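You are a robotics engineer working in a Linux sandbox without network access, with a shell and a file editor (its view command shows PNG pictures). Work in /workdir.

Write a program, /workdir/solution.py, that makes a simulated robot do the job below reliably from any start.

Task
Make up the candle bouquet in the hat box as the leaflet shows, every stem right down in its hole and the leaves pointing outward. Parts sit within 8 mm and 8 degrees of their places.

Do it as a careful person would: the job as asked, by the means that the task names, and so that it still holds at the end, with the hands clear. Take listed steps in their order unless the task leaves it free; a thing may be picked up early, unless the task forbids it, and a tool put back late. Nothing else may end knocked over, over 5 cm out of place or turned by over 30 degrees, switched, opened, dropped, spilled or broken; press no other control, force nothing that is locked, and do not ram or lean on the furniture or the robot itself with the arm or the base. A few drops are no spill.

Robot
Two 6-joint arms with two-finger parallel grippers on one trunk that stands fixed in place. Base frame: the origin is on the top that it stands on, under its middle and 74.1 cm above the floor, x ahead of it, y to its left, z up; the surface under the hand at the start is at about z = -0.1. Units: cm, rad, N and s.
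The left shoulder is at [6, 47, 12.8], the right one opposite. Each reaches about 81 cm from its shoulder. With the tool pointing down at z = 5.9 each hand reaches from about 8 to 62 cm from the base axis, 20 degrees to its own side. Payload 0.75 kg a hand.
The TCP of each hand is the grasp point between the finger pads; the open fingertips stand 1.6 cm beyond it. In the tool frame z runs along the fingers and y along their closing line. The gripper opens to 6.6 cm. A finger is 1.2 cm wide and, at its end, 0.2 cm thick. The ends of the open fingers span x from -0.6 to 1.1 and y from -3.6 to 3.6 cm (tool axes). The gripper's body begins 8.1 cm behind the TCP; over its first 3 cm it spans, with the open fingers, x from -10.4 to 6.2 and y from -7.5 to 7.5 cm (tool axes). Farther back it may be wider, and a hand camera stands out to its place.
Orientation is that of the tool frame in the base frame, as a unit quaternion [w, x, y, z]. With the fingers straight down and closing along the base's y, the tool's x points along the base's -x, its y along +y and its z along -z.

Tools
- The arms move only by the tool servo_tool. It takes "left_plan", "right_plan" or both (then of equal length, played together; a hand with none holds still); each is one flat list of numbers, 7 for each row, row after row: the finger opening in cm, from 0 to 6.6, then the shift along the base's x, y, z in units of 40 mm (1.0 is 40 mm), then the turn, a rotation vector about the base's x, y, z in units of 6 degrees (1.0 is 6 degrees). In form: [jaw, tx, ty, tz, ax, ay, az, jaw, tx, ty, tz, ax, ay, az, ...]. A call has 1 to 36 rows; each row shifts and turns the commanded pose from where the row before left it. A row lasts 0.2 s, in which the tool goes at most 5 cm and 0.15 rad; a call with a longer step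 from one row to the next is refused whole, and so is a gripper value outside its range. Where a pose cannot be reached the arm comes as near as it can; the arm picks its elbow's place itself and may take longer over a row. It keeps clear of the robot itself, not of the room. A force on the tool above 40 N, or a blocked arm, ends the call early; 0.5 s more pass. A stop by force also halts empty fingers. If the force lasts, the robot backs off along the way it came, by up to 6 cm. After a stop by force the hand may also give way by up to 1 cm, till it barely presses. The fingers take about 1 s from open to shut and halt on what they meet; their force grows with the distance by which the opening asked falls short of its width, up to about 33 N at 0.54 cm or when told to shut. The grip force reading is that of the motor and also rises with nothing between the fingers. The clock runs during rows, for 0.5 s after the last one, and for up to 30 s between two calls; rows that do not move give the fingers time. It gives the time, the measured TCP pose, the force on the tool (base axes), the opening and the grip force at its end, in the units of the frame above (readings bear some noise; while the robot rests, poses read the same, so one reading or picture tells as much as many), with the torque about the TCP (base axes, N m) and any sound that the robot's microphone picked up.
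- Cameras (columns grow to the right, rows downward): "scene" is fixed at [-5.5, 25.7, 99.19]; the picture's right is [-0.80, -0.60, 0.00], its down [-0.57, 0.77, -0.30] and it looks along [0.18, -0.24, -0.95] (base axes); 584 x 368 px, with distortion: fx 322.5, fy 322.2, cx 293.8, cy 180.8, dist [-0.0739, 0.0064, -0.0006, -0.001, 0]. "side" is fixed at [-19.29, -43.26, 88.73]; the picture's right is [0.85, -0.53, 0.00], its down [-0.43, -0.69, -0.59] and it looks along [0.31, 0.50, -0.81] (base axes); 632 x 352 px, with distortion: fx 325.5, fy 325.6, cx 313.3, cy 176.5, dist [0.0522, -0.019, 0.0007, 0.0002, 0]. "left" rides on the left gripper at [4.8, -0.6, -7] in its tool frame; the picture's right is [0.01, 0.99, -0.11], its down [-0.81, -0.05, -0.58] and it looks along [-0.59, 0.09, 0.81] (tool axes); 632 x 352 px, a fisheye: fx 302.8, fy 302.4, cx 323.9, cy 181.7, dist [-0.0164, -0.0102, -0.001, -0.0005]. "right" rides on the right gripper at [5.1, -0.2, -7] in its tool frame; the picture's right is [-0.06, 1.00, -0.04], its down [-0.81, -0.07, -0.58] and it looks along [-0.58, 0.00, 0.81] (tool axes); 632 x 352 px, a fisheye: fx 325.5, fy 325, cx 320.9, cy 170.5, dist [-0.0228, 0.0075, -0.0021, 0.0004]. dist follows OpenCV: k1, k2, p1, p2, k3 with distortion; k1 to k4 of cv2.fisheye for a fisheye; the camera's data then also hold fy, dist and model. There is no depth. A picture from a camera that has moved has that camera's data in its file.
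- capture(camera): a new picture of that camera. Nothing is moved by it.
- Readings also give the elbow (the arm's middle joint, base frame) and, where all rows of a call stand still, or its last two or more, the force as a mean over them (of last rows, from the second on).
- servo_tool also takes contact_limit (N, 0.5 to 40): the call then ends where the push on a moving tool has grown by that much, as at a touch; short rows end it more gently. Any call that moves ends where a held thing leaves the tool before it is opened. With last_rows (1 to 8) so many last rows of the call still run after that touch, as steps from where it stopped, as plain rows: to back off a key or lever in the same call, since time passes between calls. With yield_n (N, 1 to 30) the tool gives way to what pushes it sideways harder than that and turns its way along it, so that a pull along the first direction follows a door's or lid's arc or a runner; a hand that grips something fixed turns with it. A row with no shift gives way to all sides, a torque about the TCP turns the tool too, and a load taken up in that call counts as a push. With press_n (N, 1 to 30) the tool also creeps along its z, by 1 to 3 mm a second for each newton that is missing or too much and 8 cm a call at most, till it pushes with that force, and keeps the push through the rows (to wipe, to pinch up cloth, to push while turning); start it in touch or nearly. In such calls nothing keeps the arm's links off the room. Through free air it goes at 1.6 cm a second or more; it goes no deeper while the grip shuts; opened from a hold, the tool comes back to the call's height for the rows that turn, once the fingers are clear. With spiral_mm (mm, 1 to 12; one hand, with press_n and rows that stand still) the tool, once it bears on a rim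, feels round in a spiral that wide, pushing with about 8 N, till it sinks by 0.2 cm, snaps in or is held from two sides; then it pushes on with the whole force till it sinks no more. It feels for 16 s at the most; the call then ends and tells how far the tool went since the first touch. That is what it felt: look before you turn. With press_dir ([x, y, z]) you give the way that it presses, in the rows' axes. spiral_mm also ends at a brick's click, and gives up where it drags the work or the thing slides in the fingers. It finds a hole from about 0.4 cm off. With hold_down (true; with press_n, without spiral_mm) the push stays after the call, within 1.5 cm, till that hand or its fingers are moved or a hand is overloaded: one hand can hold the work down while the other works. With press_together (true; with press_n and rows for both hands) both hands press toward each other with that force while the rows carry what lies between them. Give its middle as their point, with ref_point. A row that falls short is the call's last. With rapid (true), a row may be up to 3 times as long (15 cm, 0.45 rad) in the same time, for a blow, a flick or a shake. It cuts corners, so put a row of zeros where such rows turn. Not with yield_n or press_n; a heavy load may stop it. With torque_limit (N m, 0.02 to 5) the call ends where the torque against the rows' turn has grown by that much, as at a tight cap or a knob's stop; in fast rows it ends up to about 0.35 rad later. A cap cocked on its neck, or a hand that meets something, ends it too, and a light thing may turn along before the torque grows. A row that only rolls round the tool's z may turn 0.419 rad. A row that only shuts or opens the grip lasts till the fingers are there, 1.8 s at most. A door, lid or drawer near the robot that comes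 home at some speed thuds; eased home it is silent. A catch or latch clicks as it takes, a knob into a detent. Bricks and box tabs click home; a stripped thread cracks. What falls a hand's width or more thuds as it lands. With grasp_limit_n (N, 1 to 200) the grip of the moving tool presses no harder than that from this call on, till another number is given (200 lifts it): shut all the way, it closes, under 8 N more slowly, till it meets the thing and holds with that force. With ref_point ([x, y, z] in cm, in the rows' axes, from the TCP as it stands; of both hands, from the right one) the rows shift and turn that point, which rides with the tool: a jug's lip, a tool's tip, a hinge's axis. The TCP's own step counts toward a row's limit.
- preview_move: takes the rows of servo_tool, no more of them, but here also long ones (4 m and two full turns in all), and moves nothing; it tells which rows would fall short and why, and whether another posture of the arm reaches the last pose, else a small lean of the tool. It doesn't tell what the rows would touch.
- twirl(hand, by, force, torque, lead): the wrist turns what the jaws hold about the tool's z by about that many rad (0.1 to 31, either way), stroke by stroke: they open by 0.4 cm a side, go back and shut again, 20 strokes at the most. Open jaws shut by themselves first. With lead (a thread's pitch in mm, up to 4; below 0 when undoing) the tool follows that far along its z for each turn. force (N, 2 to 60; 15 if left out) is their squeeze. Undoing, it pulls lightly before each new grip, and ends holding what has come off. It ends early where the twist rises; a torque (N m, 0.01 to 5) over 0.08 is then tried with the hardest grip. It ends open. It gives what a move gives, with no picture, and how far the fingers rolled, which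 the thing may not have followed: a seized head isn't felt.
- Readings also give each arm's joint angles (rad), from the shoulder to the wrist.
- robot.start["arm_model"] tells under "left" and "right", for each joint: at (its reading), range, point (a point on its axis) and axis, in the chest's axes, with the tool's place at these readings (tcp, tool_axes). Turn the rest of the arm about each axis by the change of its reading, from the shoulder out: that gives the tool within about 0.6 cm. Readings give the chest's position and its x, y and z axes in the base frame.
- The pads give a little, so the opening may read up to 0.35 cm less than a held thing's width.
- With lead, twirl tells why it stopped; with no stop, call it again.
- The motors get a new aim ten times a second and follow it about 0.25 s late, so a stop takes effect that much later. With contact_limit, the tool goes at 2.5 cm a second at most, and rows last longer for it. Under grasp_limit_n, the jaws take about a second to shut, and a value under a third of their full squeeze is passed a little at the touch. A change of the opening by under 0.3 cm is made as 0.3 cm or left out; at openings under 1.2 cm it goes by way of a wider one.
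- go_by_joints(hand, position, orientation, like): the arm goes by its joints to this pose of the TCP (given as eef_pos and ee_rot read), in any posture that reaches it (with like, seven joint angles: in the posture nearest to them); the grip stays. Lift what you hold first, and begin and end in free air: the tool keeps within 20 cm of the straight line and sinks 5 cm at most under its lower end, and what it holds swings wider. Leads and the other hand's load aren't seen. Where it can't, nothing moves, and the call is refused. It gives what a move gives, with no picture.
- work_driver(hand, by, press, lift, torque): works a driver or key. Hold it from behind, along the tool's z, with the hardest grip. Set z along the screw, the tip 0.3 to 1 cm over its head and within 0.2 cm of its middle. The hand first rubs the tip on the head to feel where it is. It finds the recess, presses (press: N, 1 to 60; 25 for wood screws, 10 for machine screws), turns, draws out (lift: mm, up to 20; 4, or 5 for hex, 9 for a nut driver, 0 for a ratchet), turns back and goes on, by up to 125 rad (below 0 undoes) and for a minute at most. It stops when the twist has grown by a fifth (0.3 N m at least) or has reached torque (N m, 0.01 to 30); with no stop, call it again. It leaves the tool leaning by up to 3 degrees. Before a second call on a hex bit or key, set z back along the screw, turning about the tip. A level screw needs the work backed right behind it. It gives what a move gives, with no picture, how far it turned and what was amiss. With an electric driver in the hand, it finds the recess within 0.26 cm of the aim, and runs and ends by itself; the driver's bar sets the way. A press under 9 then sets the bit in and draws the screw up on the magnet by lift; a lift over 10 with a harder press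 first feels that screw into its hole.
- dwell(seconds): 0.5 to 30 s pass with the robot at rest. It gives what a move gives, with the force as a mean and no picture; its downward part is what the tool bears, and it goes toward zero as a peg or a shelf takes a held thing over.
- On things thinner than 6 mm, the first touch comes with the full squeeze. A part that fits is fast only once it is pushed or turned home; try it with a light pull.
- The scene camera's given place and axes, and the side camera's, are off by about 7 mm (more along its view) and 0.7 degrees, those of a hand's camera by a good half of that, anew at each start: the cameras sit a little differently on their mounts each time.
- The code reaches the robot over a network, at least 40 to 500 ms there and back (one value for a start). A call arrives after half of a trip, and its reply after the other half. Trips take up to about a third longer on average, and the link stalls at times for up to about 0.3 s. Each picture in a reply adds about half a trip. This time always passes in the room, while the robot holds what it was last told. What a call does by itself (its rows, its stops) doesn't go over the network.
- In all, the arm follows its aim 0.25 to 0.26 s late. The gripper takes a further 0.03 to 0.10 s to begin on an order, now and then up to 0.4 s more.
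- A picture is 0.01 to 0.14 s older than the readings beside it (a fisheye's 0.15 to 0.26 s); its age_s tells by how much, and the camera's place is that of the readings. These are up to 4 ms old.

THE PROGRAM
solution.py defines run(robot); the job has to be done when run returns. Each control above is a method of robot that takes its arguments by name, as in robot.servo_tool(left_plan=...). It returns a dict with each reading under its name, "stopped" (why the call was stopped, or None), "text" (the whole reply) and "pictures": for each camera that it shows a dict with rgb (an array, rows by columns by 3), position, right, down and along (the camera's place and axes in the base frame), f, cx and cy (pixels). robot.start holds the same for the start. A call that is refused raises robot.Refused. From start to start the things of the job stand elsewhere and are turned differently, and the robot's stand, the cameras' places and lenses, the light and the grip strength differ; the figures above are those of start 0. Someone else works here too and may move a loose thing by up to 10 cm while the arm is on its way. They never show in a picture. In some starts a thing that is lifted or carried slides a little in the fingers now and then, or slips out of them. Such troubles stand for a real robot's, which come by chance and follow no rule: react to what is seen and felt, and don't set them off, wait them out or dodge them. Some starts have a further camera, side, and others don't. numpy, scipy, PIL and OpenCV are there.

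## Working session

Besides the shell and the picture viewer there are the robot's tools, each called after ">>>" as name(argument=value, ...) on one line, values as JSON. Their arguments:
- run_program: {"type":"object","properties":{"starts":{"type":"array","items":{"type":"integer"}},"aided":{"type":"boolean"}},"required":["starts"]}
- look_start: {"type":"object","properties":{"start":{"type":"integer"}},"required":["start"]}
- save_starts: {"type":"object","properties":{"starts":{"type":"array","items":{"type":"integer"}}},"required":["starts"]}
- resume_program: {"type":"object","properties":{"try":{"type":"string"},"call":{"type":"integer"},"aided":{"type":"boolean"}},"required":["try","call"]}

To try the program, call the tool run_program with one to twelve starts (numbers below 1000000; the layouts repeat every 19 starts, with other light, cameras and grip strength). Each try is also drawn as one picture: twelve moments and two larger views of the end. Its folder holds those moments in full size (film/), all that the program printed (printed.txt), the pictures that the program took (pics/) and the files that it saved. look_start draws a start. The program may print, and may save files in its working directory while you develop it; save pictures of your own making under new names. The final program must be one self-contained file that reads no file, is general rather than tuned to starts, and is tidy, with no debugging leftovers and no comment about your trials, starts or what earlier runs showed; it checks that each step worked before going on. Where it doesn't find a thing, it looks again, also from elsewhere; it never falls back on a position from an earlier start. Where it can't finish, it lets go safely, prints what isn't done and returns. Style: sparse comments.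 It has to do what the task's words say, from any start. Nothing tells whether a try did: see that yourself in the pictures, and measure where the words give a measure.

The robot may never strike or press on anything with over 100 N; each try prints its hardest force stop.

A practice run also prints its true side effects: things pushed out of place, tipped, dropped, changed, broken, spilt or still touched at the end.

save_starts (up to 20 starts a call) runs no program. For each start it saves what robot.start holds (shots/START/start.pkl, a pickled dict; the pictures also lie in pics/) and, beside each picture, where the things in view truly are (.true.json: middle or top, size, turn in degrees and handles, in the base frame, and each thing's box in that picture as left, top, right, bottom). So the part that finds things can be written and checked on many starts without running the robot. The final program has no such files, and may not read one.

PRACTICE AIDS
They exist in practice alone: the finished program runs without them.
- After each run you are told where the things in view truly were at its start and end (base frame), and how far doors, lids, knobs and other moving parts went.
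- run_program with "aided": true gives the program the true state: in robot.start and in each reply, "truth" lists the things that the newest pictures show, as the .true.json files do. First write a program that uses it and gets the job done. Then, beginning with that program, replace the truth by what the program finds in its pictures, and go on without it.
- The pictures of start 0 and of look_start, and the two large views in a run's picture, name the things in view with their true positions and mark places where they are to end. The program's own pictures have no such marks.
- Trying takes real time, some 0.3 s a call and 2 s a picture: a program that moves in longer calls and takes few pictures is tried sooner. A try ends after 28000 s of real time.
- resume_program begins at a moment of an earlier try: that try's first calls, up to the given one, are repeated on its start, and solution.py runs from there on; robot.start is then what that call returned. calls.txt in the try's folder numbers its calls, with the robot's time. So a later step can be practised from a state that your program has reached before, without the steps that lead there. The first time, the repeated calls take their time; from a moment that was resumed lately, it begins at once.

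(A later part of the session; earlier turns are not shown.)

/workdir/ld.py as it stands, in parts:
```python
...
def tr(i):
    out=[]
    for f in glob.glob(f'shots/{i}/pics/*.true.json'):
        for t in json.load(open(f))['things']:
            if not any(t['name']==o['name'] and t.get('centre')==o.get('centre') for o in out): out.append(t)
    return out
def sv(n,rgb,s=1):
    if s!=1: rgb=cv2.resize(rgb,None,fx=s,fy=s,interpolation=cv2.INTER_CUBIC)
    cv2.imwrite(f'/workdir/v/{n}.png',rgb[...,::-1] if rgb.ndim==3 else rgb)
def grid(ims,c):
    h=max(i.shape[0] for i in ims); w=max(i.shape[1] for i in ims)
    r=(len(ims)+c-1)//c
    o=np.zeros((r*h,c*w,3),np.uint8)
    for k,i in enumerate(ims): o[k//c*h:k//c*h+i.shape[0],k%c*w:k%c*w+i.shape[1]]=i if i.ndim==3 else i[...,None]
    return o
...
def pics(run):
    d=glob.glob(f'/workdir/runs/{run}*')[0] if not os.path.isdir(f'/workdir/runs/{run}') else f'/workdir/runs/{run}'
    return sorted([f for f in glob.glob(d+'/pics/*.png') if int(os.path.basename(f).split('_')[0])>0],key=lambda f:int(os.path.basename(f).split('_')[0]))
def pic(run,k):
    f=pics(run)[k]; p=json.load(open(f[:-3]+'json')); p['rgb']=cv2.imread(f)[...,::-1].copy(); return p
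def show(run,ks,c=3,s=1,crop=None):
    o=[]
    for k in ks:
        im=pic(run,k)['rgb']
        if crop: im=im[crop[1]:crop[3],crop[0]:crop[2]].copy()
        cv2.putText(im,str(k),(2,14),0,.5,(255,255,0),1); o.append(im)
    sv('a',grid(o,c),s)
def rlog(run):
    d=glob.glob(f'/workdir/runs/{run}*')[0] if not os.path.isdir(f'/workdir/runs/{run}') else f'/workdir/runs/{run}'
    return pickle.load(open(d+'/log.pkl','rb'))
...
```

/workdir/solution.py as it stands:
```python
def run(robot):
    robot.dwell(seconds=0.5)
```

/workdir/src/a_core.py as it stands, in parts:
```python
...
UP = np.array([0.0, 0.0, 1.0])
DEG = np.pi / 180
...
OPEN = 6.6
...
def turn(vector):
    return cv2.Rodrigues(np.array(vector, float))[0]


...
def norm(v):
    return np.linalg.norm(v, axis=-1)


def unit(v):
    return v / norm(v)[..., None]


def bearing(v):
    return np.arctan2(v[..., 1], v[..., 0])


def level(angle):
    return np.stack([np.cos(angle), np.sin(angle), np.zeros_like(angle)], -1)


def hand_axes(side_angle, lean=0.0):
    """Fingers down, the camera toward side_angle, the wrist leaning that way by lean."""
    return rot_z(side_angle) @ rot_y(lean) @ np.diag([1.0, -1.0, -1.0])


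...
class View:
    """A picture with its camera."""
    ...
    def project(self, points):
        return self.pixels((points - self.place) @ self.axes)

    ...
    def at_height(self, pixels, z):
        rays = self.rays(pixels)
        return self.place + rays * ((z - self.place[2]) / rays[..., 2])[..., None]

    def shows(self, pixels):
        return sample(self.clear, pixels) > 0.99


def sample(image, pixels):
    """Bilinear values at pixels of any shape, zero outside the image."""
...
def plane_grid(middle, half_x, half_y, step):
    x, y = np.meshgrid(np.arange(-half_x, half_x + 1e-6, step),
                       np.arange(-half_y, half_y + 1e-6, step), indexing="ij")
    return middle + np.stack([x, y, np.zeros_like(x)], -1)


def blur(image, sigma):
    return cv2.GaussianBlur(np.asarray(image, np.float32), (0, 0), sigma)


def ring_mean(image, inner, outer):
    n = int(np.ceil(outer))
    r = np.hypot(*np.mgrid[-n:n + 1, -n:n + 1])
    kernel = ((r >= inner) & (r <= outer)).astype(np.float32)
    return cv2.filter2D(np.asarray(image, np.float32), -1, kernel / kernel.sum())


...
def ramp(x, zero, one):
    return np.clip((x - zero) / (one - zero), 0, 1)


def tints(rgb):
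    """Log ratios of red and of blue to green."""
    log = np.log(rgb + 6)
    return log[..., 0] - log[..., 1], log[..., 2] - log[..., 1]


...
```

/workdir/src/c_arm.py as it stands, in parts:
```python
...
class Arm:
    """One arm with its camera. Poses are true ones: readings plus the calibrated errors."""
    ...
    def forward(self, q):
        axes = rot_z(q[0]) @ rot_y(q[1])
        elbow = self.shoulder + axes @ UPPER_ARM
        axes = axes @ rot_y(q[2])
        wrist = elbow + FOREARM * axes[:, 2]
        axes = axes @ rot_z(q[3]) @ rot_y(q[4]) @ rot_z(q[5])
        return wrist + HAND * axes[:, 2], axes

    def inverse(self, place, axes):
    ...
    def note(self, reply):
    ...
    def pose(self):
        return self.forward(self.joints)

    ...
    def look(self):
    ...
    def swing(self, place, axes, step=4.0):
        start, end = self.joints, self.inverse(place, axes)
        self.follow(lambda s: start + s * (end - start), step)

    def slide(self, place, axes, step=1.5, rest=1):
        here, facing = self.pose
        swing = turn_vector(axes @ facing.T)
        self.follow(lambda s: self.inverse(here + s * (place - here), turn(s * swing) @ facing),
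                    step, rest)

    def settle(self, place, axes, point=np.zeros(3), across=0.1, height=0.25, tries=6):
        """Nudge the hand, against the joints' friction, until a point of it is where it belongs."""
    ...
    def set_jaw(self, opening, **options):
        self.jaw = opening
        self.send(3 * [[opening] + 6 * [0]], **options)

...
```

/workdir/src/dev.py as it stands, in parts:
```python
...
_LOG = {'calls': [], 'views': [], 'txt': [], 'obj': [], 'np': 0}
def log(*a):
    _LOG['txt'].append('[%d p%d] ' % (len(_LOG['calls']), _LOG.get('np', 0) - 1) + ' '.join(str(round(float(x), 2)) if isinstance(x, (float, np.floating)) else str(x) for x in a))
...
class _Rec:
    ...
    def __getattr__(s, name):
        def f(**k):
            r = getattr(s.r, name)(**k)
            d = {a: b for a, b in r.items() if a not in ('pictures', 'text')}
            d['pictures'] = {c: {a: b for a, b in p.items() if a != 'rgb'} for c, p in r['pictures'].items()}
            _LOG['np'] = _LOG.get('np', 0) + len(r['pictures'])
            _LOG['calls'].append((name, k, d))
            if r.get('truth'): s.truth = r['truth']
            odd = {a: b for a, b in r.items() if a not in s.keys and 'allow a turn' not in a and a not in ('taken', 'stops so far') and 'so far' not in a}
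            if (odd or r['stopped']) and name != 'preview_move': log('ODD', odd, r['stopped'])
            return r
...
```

View /workdir/v/a.png

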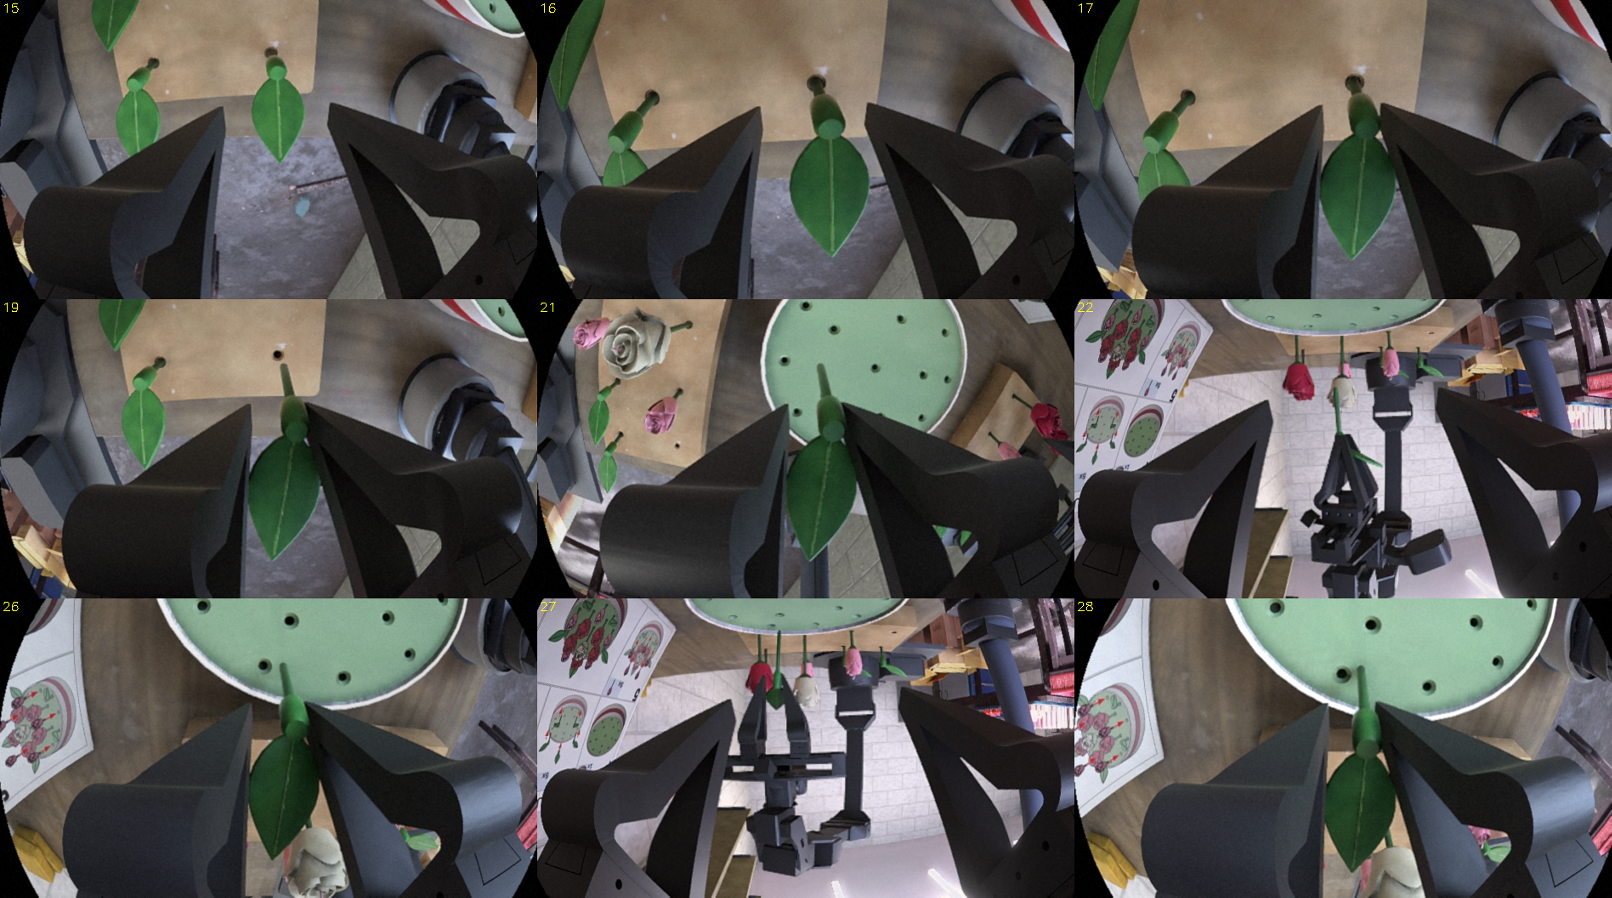

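```bash
cd /workdir && cat > src/x2.py <<'EOF'

def restore(robot, run):
    import pickle
    old = pickle.load(open('/workdir/runs/%s/log.pkl' % run, 'rb'))
    now = robot.dwell(seconds=0.5)
    robot.start = old['start']
    arms = [Arm(robot, s) for s in ('left', 'right')]
    for a in arms:
        a.note(now)
        a.error = [v for v in old['views'] if v[1] == a.side][-1][-1].copy()
        a.jaw = round(a.width, 1)
    return arms

def run(robot):
    L, R = restore(robot, '007_start0')
    off = np.array([0.1, -0.5, 0.15])
    def truth(near):
        robot.capture(camera='scene')
        t = min(robot.truth, key=lambda t: norm(np.array(t['centre']) - near) + 100 * (t['name'] == 'hat box')); log('   truth', t)
    L.slide(np.r_[L.pose[0][:2], 19], L.pose[1])
    for name, xy, z, side, lean, g, force in TESTS:
        A = hand_axes(side, lean * DEG); P = np.array([*xy, z + .5]) + off - A @ np.array(g)
        L.jaw = OPEN if 'leaf' != name else 4
        L.swing(np.r_[P[:2], 19], A); L.slide(P + 5 * UP, A); L.settle(P + 5 * UP, A)
        L.slide(P + .5 * UP, A); log(name, 'settled', L.settle(P, A, height=.15), L.pose[0] - P); L.look()
        L.set_jaw(0, grasp_limit_n=force); log('width', L.width, L.pose[0] - P, L.force, _LOG['calls'][-1][2]['left_gripper_force']); L.look()
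        L.slide(P + 2.5 * UP, A); log('up', L.width, L.pose[0] - P, L.force); L.look(); truth(P - 2 * UP)
        L.settle(P, A)
        L.set_jaw(OPEN); L.slide(np.r_[L.pose[0][:2], 19], A); truth(P - 4 * UP)
    print('\n'.join(_LOG['txt']))
TESTS = [('leaf', (4.55, 17.4), 5.5, 0., 18, (0.3, 0, 1.6), 12), ('bud', (11.6, 17.4), 7.5, 1.7, 0, (.33, 0, 1.6), 12), ('rose', (25.5, 17.6), 9.5, 2., 0, (.33, 0, 1.6), 12), ('white', (18.55, 17.5), 11.8, 0.3, 0, (.33, 0, 1.6), 6)]
EOF
sed -i "s/and 'so far' not in a}/and 'so far' not in a and 'mean force' not in a}/" src/dev.py
cat src/a_core.py src/b_box.py src/c_arm.py src/x2.py src/dev.py > solution.py
```

```text
(no output)
```

>>> resume_program(try="007_start0", call=48, aided=true)

```text
start 0: the program ran to its end; ended at 192 s after 74 calls; force stops 0; side effects: none; picture: runs/009_start0/film.png
truly, at the start (base frame, cm): hat box middle [19.3, 0.1, 3.3], turned -95.0 degrees; wax leaf middle [2.5, 25.4, 5.0], turned -180.0 degrees; wax leaf middle [2.5, 17.4, 5.0], turned -180.0 degrees; wax leaf middle [9.5, 25.5, 5.0], turned -180.0 degrees; wax leaf middle [0.7, -21.7, 5.0], turned 175.0 degrees; wax leaf middle [0.0, -29.7, 5.0], turned 175.0 degrees; stem rosebud middle [11.6, 17.4, 5.9], turned 60.0 degrees; stem rosebud middle [18.6, 25.4, 6.0], turned 101.0 degrees; stem rosebud middle [9.7, -22.4, 6.0], turned -169.0 degrees; stem rosebud middle [8.9, -30.4, 5.9], turned -143.0 degrees; stem rosebud middle [16.7, -23.2, 6.0], turned -63.0 degrees; stem rose middle [23.9, -23.7, 7.0], turned 86.0 degrees; stem rose middle [25.6, 25.7, 7.1], turned 143.0 degrees; stem rose middle [25.5, 17.6, 7.1], turned -164.0 degrees; stem rose middle [15.9, -31.1, 7.0], turned -111.0 degrees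; stem rose middle [22.9, -31.9, 7.0], turned -58.0 degrees
truly, at the end (base frame, cm): hat box middle [19.3, 0.1, 3.3], turned -95.0 degrees; wax leaf middle [2.2, 25.7, 5.0], turned -180.0 degrees; wax leaf middle [2.2, 17.8, 5.0], turned -180.0 degrees; wax leaf middle [9.2, 25.8, 5.0], turned -180.0 degrees; wax leaf middle [0.7, -21.7, 5.0], turned 175.0 degrees; wax leaf middle [0.0, -29.7, 5.0], turned 175.0 degrees; stem rosebud middle [11.4, 17.7, 6.0], turned 56.0 degrees; stem rosebud middle [18.2, 25.9, 6.0], turned 101.0 degrees; stem rosebud middle [9.7, -22.4, 6.0], turned -169.0 degrees; stem rosebud middle [8.9, -30.4, 5.9], turned -143.0 degrees; stem rosebud middle [16.7, -23.2, 6.0], turned -63.0 degrees; stem rose middle [23.9, -23.7, 7.0], turned 86.0 degrees; stem rose middle [25.2, 26.0, 7.0], turned 143.0 degrees; stem rose middle [25.3, 17.7, 7.1], turned -169.0 degrees; stem rose middle [15.9, -31.1, 7.0], turned -111.0 degrees; stem rose middle [22.9, -31.9, 7.0], turned -58.0 degrees
[7 p-1] leaf settled True [-0.01  0.03  0.01]
[9 p0] width 0.99 [ 0.03  0.08 -0.16] [ 2.4 -0.2  2.4] 15.3
[11 p1] up 0.99 [-0.18  0.35  1.5 ] [-0.3 -0.5 -2.4]
[13 p3]    truth {'name': 'wax leaf', 'centre': [2.1, 17.7, 6.8], 'size': [5.1, 2.9, 9.1], 'yaw': -179.0, 'tilt': 3, 'foot_top_z': [2.1, 11.5]}
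[19 p4]    truth {'name': 'wax leaf', 'centre': [2.3, 17.2, 5.0], 'size': [5.1, 2.9, 9.1], 'yaw': -180.0, 'tilt': 2, 'foot_top_z': [0.4, 9.6]}
[24 p4] bud settled True [-0.06 -0.06  0.08]
[26 p5] width 2.24 [ 0.04  0.04 -0.13] [-0.1  0.9  5.2] 9.3
[28 p6] up 2.21 [-0.04  0.49  1.28] [ 0.   0.2 -4.7]
[30 p8]    truth {'name': 'stem rosebud', 'centre': [11.2, 17.9, 7.4], 'size': [2.5, 2.5, 10.8], 'yaw': 60.0, 'tilt': 3, 'foot_top_z': [1.9, 12.9]}
[37 p9]    truth {'name': 'stem rosebud', 'centre': [11.5, 17.6, 6.0], 'size': [2.5, 2.5, 10.8], 'yaw': 56.0, 'tilt': 2, 'foot_top_z': [0.5, 11.4]}
[43 p9] rose settled True [0.03 0.02 0.02]
[45 p10] width 3.81 [-0.02  0.07 -0.22] [ 0.2 -0.6  4.2] 9.6
[47 p11] up 3.81 [-0.12  0.27  1.15] [ 0.3  0.3 -3.2]
[49 p13]    truth {'name': 'stem rose', 'centre': [25.1, 18.0, 8.5], 'size': [4.2, 4.2, 13.0], 'yaw': -166.0, 'tilt': 2, 'foot_top_z': [1.8, 15.1]}
[55 p14]    truth {'name': 'stem rose', 'centre': [25.3, 17.7, 7.1], 'size': [4.2, 4.2, 13.0], 'yaw': -169.0, 'tilt': 2, 'foot_top_z': [0.5, 13.6]}
[62 p14] white settled True [-0.01  0.03  0.11]
[64 p15] width 3.81 [ 0.01  0.04 -0.09] [ 0.2 -0.3  3.1] 7.2
[66 p16] up 3.77 [-0.13  0.18  1.52] [-2.   0.9 -3.4]
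[68 p18]    truth {'name': 'stem rose', 'centre': [25.3, 17.7, 7.1], 'size': [4.2, 4.2, 13.0], 'yaw': -169.0, 'tilt': 2, 'foot_top_z': [0.5, 13.6]}
[74 p19]    truth {'name': 'stem rose', 'centre': [25.3, 17.7, 7.1], 'size': [4.2, 4.2, 13.0], 'yaw': -169.0, 'tilt': 2, 'foot_top_z': [0.5, 13.6]}
```

```bash
cd /workdir && sed -i "s/1.6), 12)/1.6), 200)/g; s/1.6), 6)/1.6), 200)/" src/x2.py && sed -i "s/    print('\\\\n'.join(_LOG\['txt'\]))/    print('\\\\n'.join(t for t in _LOG['txt'] if 'width' in t))/" src/x2.py && tail -3 src/x2.py && cat src/a_core.py src/b_box.py src/c_arm.py src/x2.py src/dev.py > solution.py; python -c "
from ld import *
show('009_start0',[0,1,2,5,6,7,10,11,12,15,16,17],3,0.85)
"
```

```text
        L.set_jaw(OPEN); L.slide(np.r_[L.pose[0][:2], 19], A); truth(P - 4 * UP)
    print('\n'.join(t for t in _LOG['txt'] if 'width' in t))
TESTS = [('leaf', (4.55, 17.4), 5.5, 0., 18, (0.3, 0, 1.6), 200), ('bud', (11.6, 17.4), 7.5, 1.7, 0, (.33, 0, 1.6), 200), ('rose', (25.5, 17.6), 9.5, 2., 0, (.33, 0, 1.6), 200), ('white', (18.55, 17.5), 11.8, 0.3, 0, (.33, 0, 1.6), 200)]
```

>>> resume_program(try="007_start0", call=48, aided=true)

```text
start 0: the program ran to its end; ended at 186 s after 77 calls; force stops 0; side effects: none; picture: runs/010_start0/film.png
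truly, at the start (base frame, cm): hat box middle [19.3, 0.1, 3.3], turned -95.0 degrees; wax leaf middle [2.5, 25.4, 5.0], turned -180.0 degrees; wax leaf middle [2.5, 17.4, 5.0], turned -180.0 degrees; wax leaf middle [9.5, 25.5, 5.0], turned -180.0 degrees; wax leaf middle [0.7, -21.7, 5.0], turned 175.0 degrees; wax leaf middle [0.0, -29.7, 5.0], turned 175.0 degrees; stem rosebud middle [11.6, 17.4, 5.9], turned 60.0 degrees; stem rosebud middle [18.6, 25.4, 6.0], turned 101.0 degrees; stem rosebud middle [9.7, -22.4, 6.0], turned -169.0 degrees; stem rosebud middle [8.9, -30.4, 5.9], turned -143.0 degrees; stem rosebud middle [16.7, -23.2, 6.0], turned -63.0 degrees; stem rose middle [23.9, -23.7, 7.0], turned 86.0 degrees; stem rose middle [25.6, 25.7, 7.1], turned 143.0 degrees; stem rose middle [25.5, 17.6, 7.1], turned -164.0 degrees; stem rose middle [15.9, -31.1, 7.0], turned -111.0 degrees; stem rose middle [22.9, -31.9, 7.0], turned -58.0 degrees
truly, at the end (base frame, cm): hat box middle [19.3, 0.1, 3.3], turned -95.0 degrees; wax leaf middle [2.1, 25.7, 5.0], turned -180.0 degrees; wax leaf middle [2.1, 17.9, 5.0], turned 178.0 degrees; wax leaf middle [9.1, 25.8, 5.0], turned -180.0 degrees; wax leaf middle [0.7, -21.7, 5.0], turned 175.0 degrees; wax leaf middle [0.0, -29.7, 5.0], turned 175.0 degrees; stem rosebud middle [11.1, 17.8, 6.0], turned 58.0 degrees; stem rosebud middle [18.2, 25.9, 6.0], turned 101.0 degrees; stem rosebud middle [9.7, -22.4, 6.0], turned -169.0 degrees; stem rosebud middle [8.9, -30.4, 5.9], turned -143.0 degrees; stem rosebud middle [16.7, -23.2, 6.0], turned -63.0 degrees; stem rose middle [23.9, -23.7, 7.0], turned 86.0 degrees; stem rose middle [25.3, 26.0, 7.0], turned 143.0 degrees; stem rose middle [25.2, 17.8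, 7.0], turned -167.0 degrees; stem rose middle [15.9, -31.1, 7.0], turned -111.0 degrees; stem rose middle [22.9, -31.9, 7.0], turned -58.0 degrees
[9 p0] width 0.95 [-0.01  0.09 -0.09] [ 1.5 -0.9  2.7] 33.1
[28 p5] width 2.18 [-0.09 -0.03 -0.01] [-1.1 -0.5  9.2] 32.6
[50 p10] width 3.81 [0.03 0.01 0.04] [0.2 1.4 8.5] 32.6
[67 p15] width 3.74 [ 0.03  0.04 -0.17] [ 0.9 -1.5 11.1] 33.0
```

View /workdir/v/a.png

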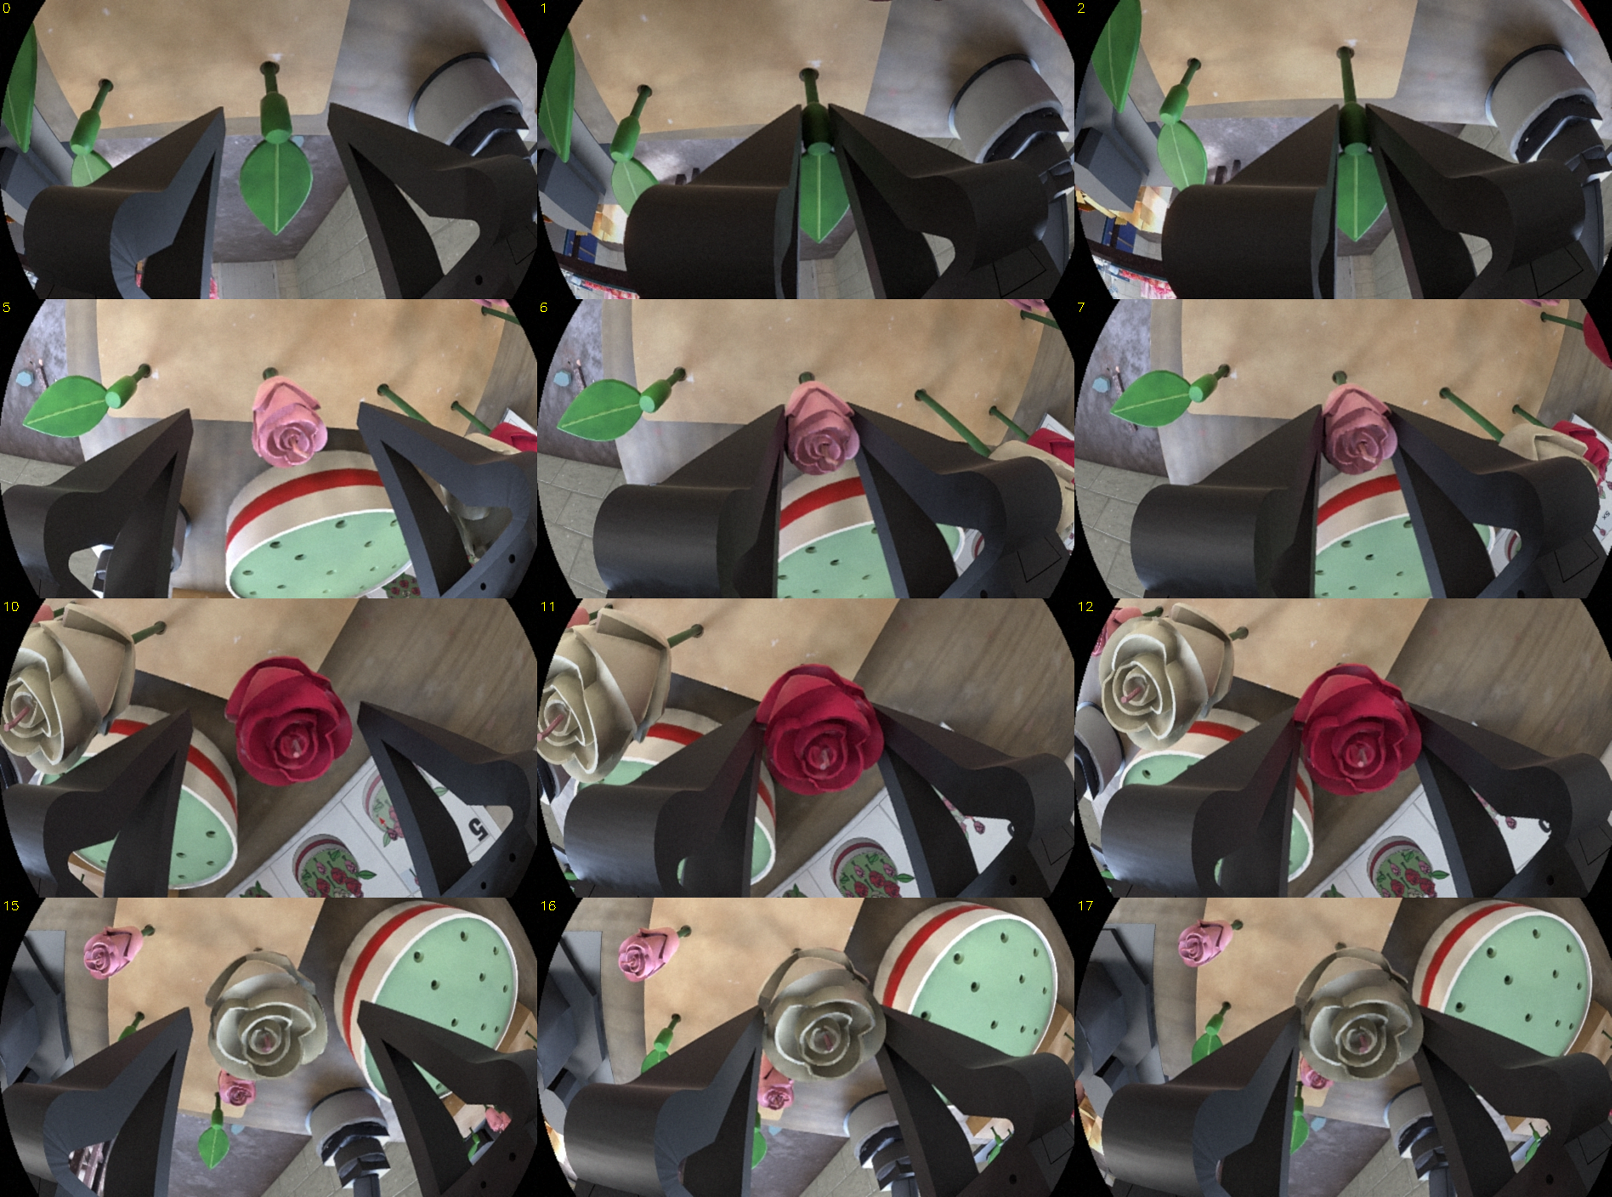

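```bash
cd /workdir && python -c "
from ld import *
import pickle
V=pickle.load(open('views.pkl','rb'))
print(type(V), {k:(type(v),len(v)) for k,v in V.items()} if isinstance(V,dict) else len(V))
for r in ('004_start0','004_start1','004_start9'): print(len(pics(r)), [os.path.basename(p)[:-4] for p in pics(r)])
"; cat cam0.py | head -40
```

```text
<class 'dict'> {(0, 'left'): (<class 'list'>, 43), (0, 'right'): (<class 'list'>, 40), (1, 'left'): (<class 'list'>, 34), (1, 'right'): (<class 'list'>, 34), (9, 'left'): (<class 'list'>, 34), (9, 'right'): (<class 'list'>, 34)}
69 ['006_scene', '011_left', '013_left', '016_left', '018_left', '021_left', '023_left', '026_left', '028_left', '031_left', '033_left', '035_left', '038_left', '040_left', '043_left', '045_left', '047_left', '050_left', '052_left', '055_left', '057_left', '060_left', '062_left', '103_left', '105_left', '108_left', '110_left', '112_left', '114_left', '117_left', '119_left', '121_left', '124_left', '126_left', '129_left', '159_right', '161_right', '163_right', '165_right', '168_right', '170_right', '172_right', '174_right', '176_right', '179_right', '181_right', '183_right', '185_right', '187_right', '190_right', '192_right', '194_right', '196_right', '198_right', '201_right', '203_right', '205_right', '242_right', '244_right', '246_right', '249_right', '251_right', '253_right', '255_right', '257_right', '259_right', '261_right', '264_right', '266_right']
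69 ['006_scene', '011_left', '013_left', '016_left', '018_left', '021_left', '023_left', '026_left', '028_left', '031_left', '033_left', '036_left', '038_left', '041_left', '043_left', '046_left', '048_left', '051_left', '053_left', '056_left', '058_left', '061_left', '063_left', '105_left', '107_left', '109_left', '111_left', '114_left', '116_left', '118_left', '121_left', '123_left', '125_left', '128_left', '130_left', '160_right', '162_right', '165_right', '167_right', '169_right', '171_right', '174_right', '176_right', '178_right', '180_right', '182_right', '185_right', '187_right', '189_right', '191_right', '193_right', '195_right', '198_right', '200_right', '202_right', '204_right', '207_right', '244_right', '246_right', '248_right', '250_right', '252_right', '254_right', '257_right', '259_right', '261_right', '263_right', '265_right', '267_right']
69 ['006_scene', '011_left', '014_left', '016_left', '019_left', '021_left', '024_left', '027_left', '029_left', '032_left', '034_left', '037_left', '039_left', '042_left', '044_left', '047_left', '049_left', '052_left', '054_left', '057_left', '060_left', '062_left', '065_left', '107_left', '109_left', '111_left', '113_left', '116_left', '118_left', '120_left', '123_left', '125_left', '127_left', '130_left', '132_left', '162_right', '164_right', '166_right', '168_right', '171_right', '173_right', '175_right', '177_right', '180_right', '182_right', '184_right', '186_right', '188_right', '191_right', '193_right', '195_right', '197_right', '200_right', '202_right', '204_right', '206_right', '208_right', '245_right', '247_right', '250_right', '252_right', '254_right', '256_right', '258_right', '260_right', '262_right', '265_right', '267_right', '269_right']
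import numpy as np, cv2
from scipy.spatial.transform import Rotation as Rot
class View:
    def __init__(s,p):
        s.rgb=np.ascontiguousarray(p['rgb']); s.p=np.array(p['position'],float)
        s.R=Rot.from_matrix(np.array([p['right'],p['down'],p['along']],float).T).as_matrix()
        s.f=np.array([p['f'],p.get('fy',p['f'])]); s.c=np.array([p['cx'],p['cy']]); s.d=np.array(p.get('dist',np.zeros(5)),float); s.fish=p.get('model')=='fisheye'
    def px(s,Q):
        d=s.d
        if s.fish:
            r=np.hypot(Q[...,0],Q[...,1])+1e-12; t=np.arctan2(r,Q[...,2]); t2=t*t
            u=Q[...,:2]*(t*(1+t2*(d[0]+t2*(d[1]+t2*(d[2]+t2*d[3]))))/r)[...,None]
        else:
            x=Q[...,0]/Q[...,2]; y=Q[...,1]/Q[...,2]; r2=x*x+y*y; k=1+r2*(d[0]+r2*(d[1]+r2*d[4]))
            u=np.stack([x*k+2*d[2]*x*y+d[3]*(r2+2*x*x),y*k+d[2]*(r2+2*y*y)+2*d[3]*x*y],-1)
        return u*s.f+s.c
    def project(s,P): return s.px((np.asarray(P,float)-s.p)@s.R)
    def cray(s,uv):
        uv=np.asarray(uv,float); u=(uv-s.c)/s.f; d=s.d
        if s.fish:
            r=np.linalg.norm(u,axis=-1)+1e-12; t=r.copy()
            for _ in range(8):
                t2=t*t; t=r/(1+t2*(d[0]+t2*(d[1]+t2*(d[2]+t2*d[3]))))
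            return np.concatenate([u*(np.sin(t)/r)[...,None],np.cos(t)[...,None]],-1)
        q=np.concatenate([u,np.ones(u.shape[:-1]+(1,))],-1)
        for _ in range(10): q[...,:2]+=(uv-s.px(q))/s.f
        return q/np.linalg.norm(q,axis=-1,keepdims=True)
    def ray(s,uv): return s.cray(uv)@s.R.T
    def at(s,uv,z):
        r=s.ray(uv); return s.p+r*((z-s.p[2])/r[...,2])[...,None]
```

```bash
cd /workdir && python -c "
from ld import *
o=[pic(r,k)['rgb'] for r,ks in (('004_start1',(23,25,28,57,59,62)),('004_start9',(23,26,58))) for k in ks]
sv('a',grid(o,3),0.85)
"
```

```text
(no output)
```

View /workdir/v/a.png

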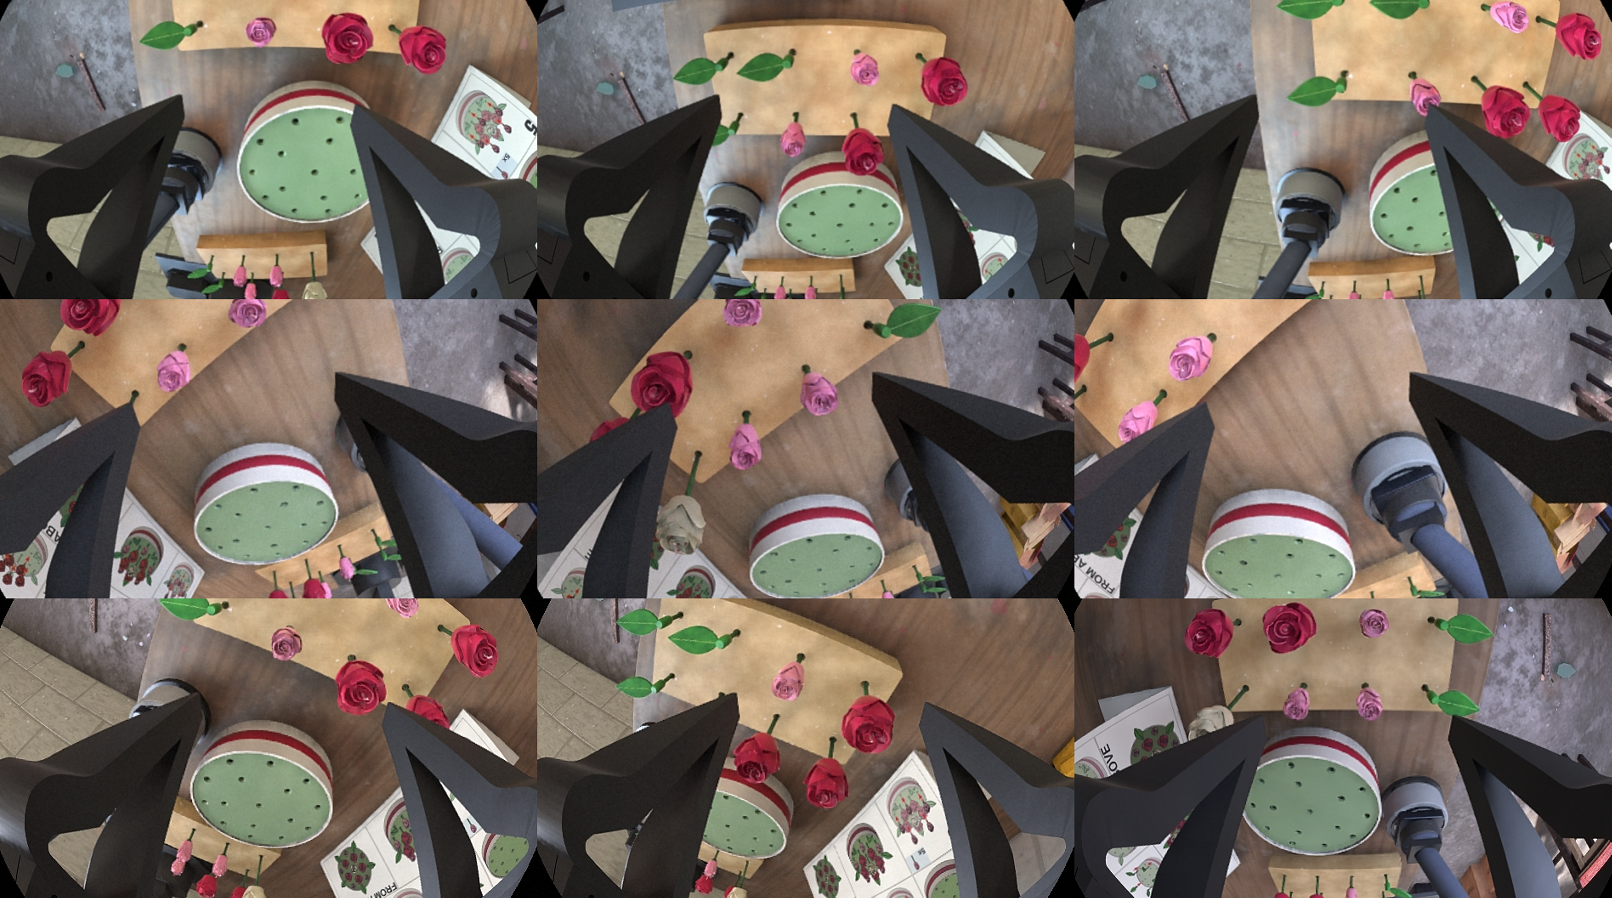

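```bash
cd /workdir && cat > src/b2_rack.py <<'EOF'


# ---------------------------------------------------------------- the racks

def wood_likeness(rgb):
    red, blue = tints(rgb)
    return ramp(red, 0.03, 0.08) * ramp(red, 0.48, 0.40) * ramp(blue, -0.08, -0.16) * ramp(rgb[..., 1], 45, 65)


def rack_holes(view, near):
    """Pixels of the dark round spots in wood, whether a stem rises from them or not."""
    grid = plane_grid(near[:3], 24, 20, 0.08)
    pixels = view.project(grid)
    smooth = blur(view.rgb, 0.7)
    light = smooth[..., 0]
    wood = light * (wood_likeness(smooth) > 0.3) * view.clear
    core = ring_mean(sample(light, pixels), 0, 3.5)
    steep = unit(grid - view.place)[..., 2] < -0.6
    likely = (core < 0.75 * ring_mean(sample(wood, pixels), 7, 9)) & view.shows(pixels) & steep
    # The far side of a hole is left out, as the stem covers it.
    spokes = level(bearing(grid[likely] - view.place)[:, None] + np.linspace(70, 290, 9) * DEG)
    around = sample(wood, view.project(grid[likely][:, None] + 0.65 * spokes)).min(1, initial=255)
    dark = np.zeros_like(core)
    dark[likely] = np.maximum(1 - core[likely] / (around + 1), 0)
    found = []
    radii = np.arange(0.01, 0.7, 0.02)
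    for middle in grid[(dark > 0.35) & (dark == cv2.dilate(dark, np.ones((17, 17))))]:
        spokes = level(bearing(middle - view.place) + np.linspace(70, 290, 15) * DEG)
        for _ in range(3):
            profile = sample(light, view.project(middle + radii[:, None, None] * spokes))
            inside = ramp(profile, profile[-3:].mean(0), np.median(profile[:10]))
            edge = 0.02 * ramp(inside, 0.3, 0.7).sum(0)
            circle = np.c_[spokes[:, :2], np.ones(len(spokes))]
            fit = np.linalg.lstsq(circle, edge, rcond=None)[0]
            middle = middle + (*fit[:2], 0)
        STAT.append((fit[2], np.std(circle @ fit - edge), *middle))
        if 0.2 < fit[2] < 0.5 and np.std(circle @ fit - edge) < 0.04:
            found.append(view.project(middle))
    return np.array(found).reshape(-1, 2)
STAT = []
EOF
cat src/a_core.py src/b_box.py src/b2_rack.py src/c_arm.py > S.py
cat > t15.py <<'EOF'
from ld import *
import S, pickle, time
np.set_printoptions(suppress=True, precision=2, linewidth=200)
V=pickle.load(open('views.pkl','rb'))
print(V[(1,'left')][0])
def conv(v):
    w=S.View(dict(rgb=v.rgb,position=v.p,right=v.R[:,0],down=v.R[:,1],along=v.R[:,2],f=v.f[0],fy=v.f[1],cx=v.c[0],cy=v.c[1],dist=v.d,model='fisheye')); return w
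o=[]
for s in (0,1,9):
  T=tr(s); z=[t for t in T if t['name']=='hat box'][0]['foot_top_z'][0]+3.6
  for side in ('left','right'):
    pts=[]; S.STAT.clear()
    for k,v in enumerate(V[(s,side)][22:34]):
        v=conv(v if not isinstance(v,tuple) else [x for x in v if hasattr(x,'rgb')][0]); t=time.time()
        px=S.rack_holes(v,np.array([13,24 if side=='left' else -24,z]))
        pts+=list(v.at_height(px,z))
        im=v.rgb.astype(np.uint8)
        for p in px: cv2.circle(im,tuple((p*16).astype(int)),9*16,(0,255,255),1,shift=4)
        if k in (2,7): o.append(im[:220])
    pts=np.array(pts); st_=np.array(S.STAT); print(s,side,len(pts),len(st_),round(time.time()-t,2))
    left=list(pts)
    while left:
        c=[p for p in left if np.linalg.norm(p-left[0])<1]; left=[p for p in left if np.linalg.norm(p-left[0])>=1]
        m=np.linalg.norm(st_[:,2:]-np.mean(c,0),axis=1)<1
        print('   ',len(c),np.mean(c,0)[:2],np.std(c,0)[:2],'r',st_[m,0].min().round(2),st_[m,0].max().round(2),'sd',st_[m,1].max().round(3)) if s==1 or len(c)<2 else 0
sv('a',grid(o,3),.85)
EOF
python t15.py
```

```text
<cam0.View object at 0x7ff60cadfc20>
0 left 47 48 0.05
    1 [25.84 18.72] [0. 0.] r 0.48 0.48 sd 0.032
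    1 [11.58 19.16] [0. 0.] r 0.48 0.48 sd 0.027
    1 [16.12 18.68] [0. 0.] r 0.49 0.49 sd 0.036
0 right 43 44 0.06
    1 [ 19.48 -22.39] [0. 0.] r 0.47 0.47 sd 0.037
    1 [ 19.09 -23.36] [0. 0.] r 0.48 0.48 sd 0.039
1 left 53 59 0.05
    9 [ 4.26 21.65] [0.04 0.05] r 0.32 0.37 sd 0.025
    7 [25.09 23.61] [0.04 0.07] r 0.31 0.41 sd 0.032
    5 [ 3.52 29.59] [0.04 0.01] r 0.34 0.39 sd 0.019
    8 [11.2 22.3] [0.04 0.05] r 0.32 0.42 sd 0.021
    6 [18.16 22.95] [0.03 0.05] r 0.36 0.39 sd 0.017
    7 [24.35 31.56] [0.02 0.04] r 0.35 0.4 sd 0.013
    4 [10.45 30.26] [0.01 0.01] r 0.35 0.47 sd 0.043
    6 [17.4 30.9] [0.04 0.03] r 0.34 0.39 sd 0.015
    1 [29.33 37.53] [0. 0.] r 0.48 0.48 sd 0.024
1 right 41 48 0.05
    6 [ 16.41 -21.57] [0.04 0.05] r 0.33 0.4 sd 0.019
    7 [ 23.15 -19.84] [0.04 0.03] r 0.36 0.39 sd 0.016
    5 [ 25.15 -27.54] [0.05 0.01] r 0.39 0.41 sd 0.008
    6 [  9.64 -23.29] [0.05 0.03] r 0.35 0.41 sd 0.012
    6 [ 18.4  -29.27] [0.05 0.02] r 0.38 0.43 sd 0.02
    5 [  2.95 -24.97] [0.03 0.03] r 0.27 0.4 sd 0.024
    4 [ 11.64 -31.  ] [0.02 0.02] r 0.37 0.41 sd 0.017
    2 [  4.9  -32.69] [0.02 0.04] r 0.35 0.37 sd 0.018
9 left 51 61 0.05
9 right 48 50 0.05
    1 [  6.1  -21.41] [0. 0.] r 0.43 0.43 sd 0.035
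```

View /workdir/v/a.png

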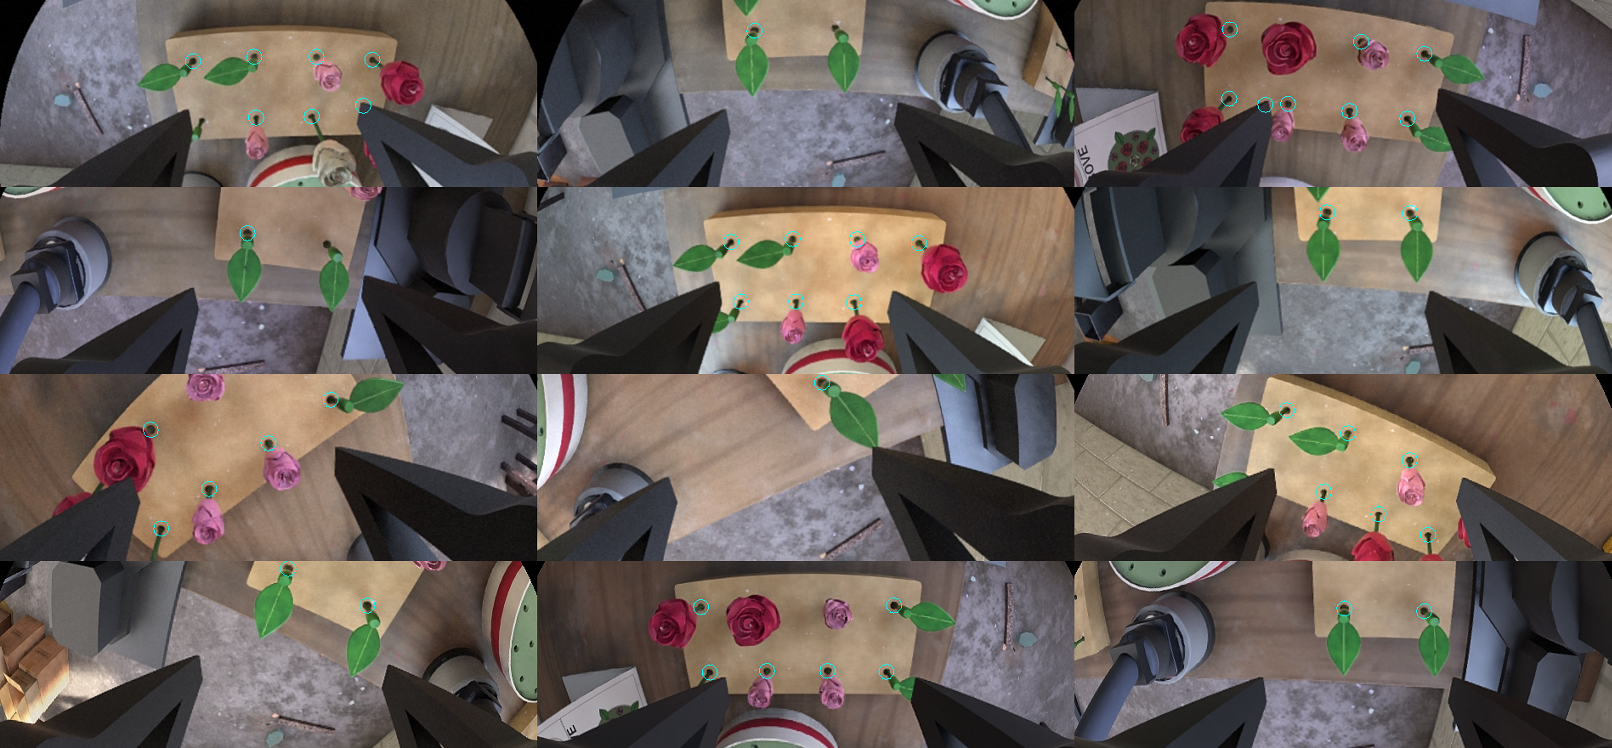

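```bash
cd /workdir && cat > t16.py <<'EOF'
from ld import *
import S, sys
from scipy.spatial.transform import Rotation as Rot
np.set_printoptions(suppress=True, precision=4, linewidth=200)
class Rb: pass
o=[]
for run in ('004_start0','004_start1','004_start9'):
    L=rlog(run); rb=Rb(); rb.start=L['start']
    for side in ('left','right'):
        a=S.Arm(rb,side); P,A=a.forward(a.reading); D=[]
        for name,k,d in L['calls']:
            if name!='servo_tool' or side+'_plan' not in k: continue
            rows=np.array(k[side+'_plan']).reshape(-1,7); qs=[a.inverse(P,A)]
            for r in rows: P=P+4*r[1:4]; A=S.turn(r[4:]*6*S.DEG)@A; qs.append(a.inverse(P,A))
            q0=a.reading; a.note(d)
            if d['stopped'] or any('reach' in x for x in d): break
            qs=np.array(qs); dq=np.diff(qs,axis=0); mono=abs(dq.sum(0))>0.98*abs(dq).sum(0)
            D.append((a.reading-q0,qs[-1]-a.reading,mono,a.reading,np.linalg.norm((P-a.shoulder)[:2])))
        dq,lead,mono,q,r=[np.array(x) for x in zip(*D)]
        print(run,side,len(D))
        im=np.full((240,6*200,3),255,np.uint8)
        for j in range(6):
            p=mono[:,j]&(dq[:,j]>.01); n=mono[:,j]&(dq[:,j]<-.01)
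            if p.any() and n.any(): print('   j',j,'pos %d %.4f sd %.4f  neg %d %.4f sd %.4f'%(p.sum(),lead[p,j].mean(),lead[p,j].std(),n.sum(),lead[n,j].mean(),lead[n,j].std()))
            cv2.line(im,(j*200,120),(j*200+190,120),(0,0,0))
            for i in range(len(D)): cv2.circle(im,(int(j*200+r[i]*3),int(120-lead[i,j]*(3000 if j in(1,2) else 10000))),2,(255,0,0) if p[i] else (0,0,255) if n[i] else (170,170,170),-1)
        o.append(im)
sv('a',grid(o,1),.8)
EOF
python t16.py
```

```text
Traceback (most recent call last):
  File "/workdir/t16.py", line 8, in <module>
    L=rlog(run); rb=Rb(); rb.start=L['start']
                                   ~^^^^^^^^^
TypeError: list indices must be integers or slices, not str
```

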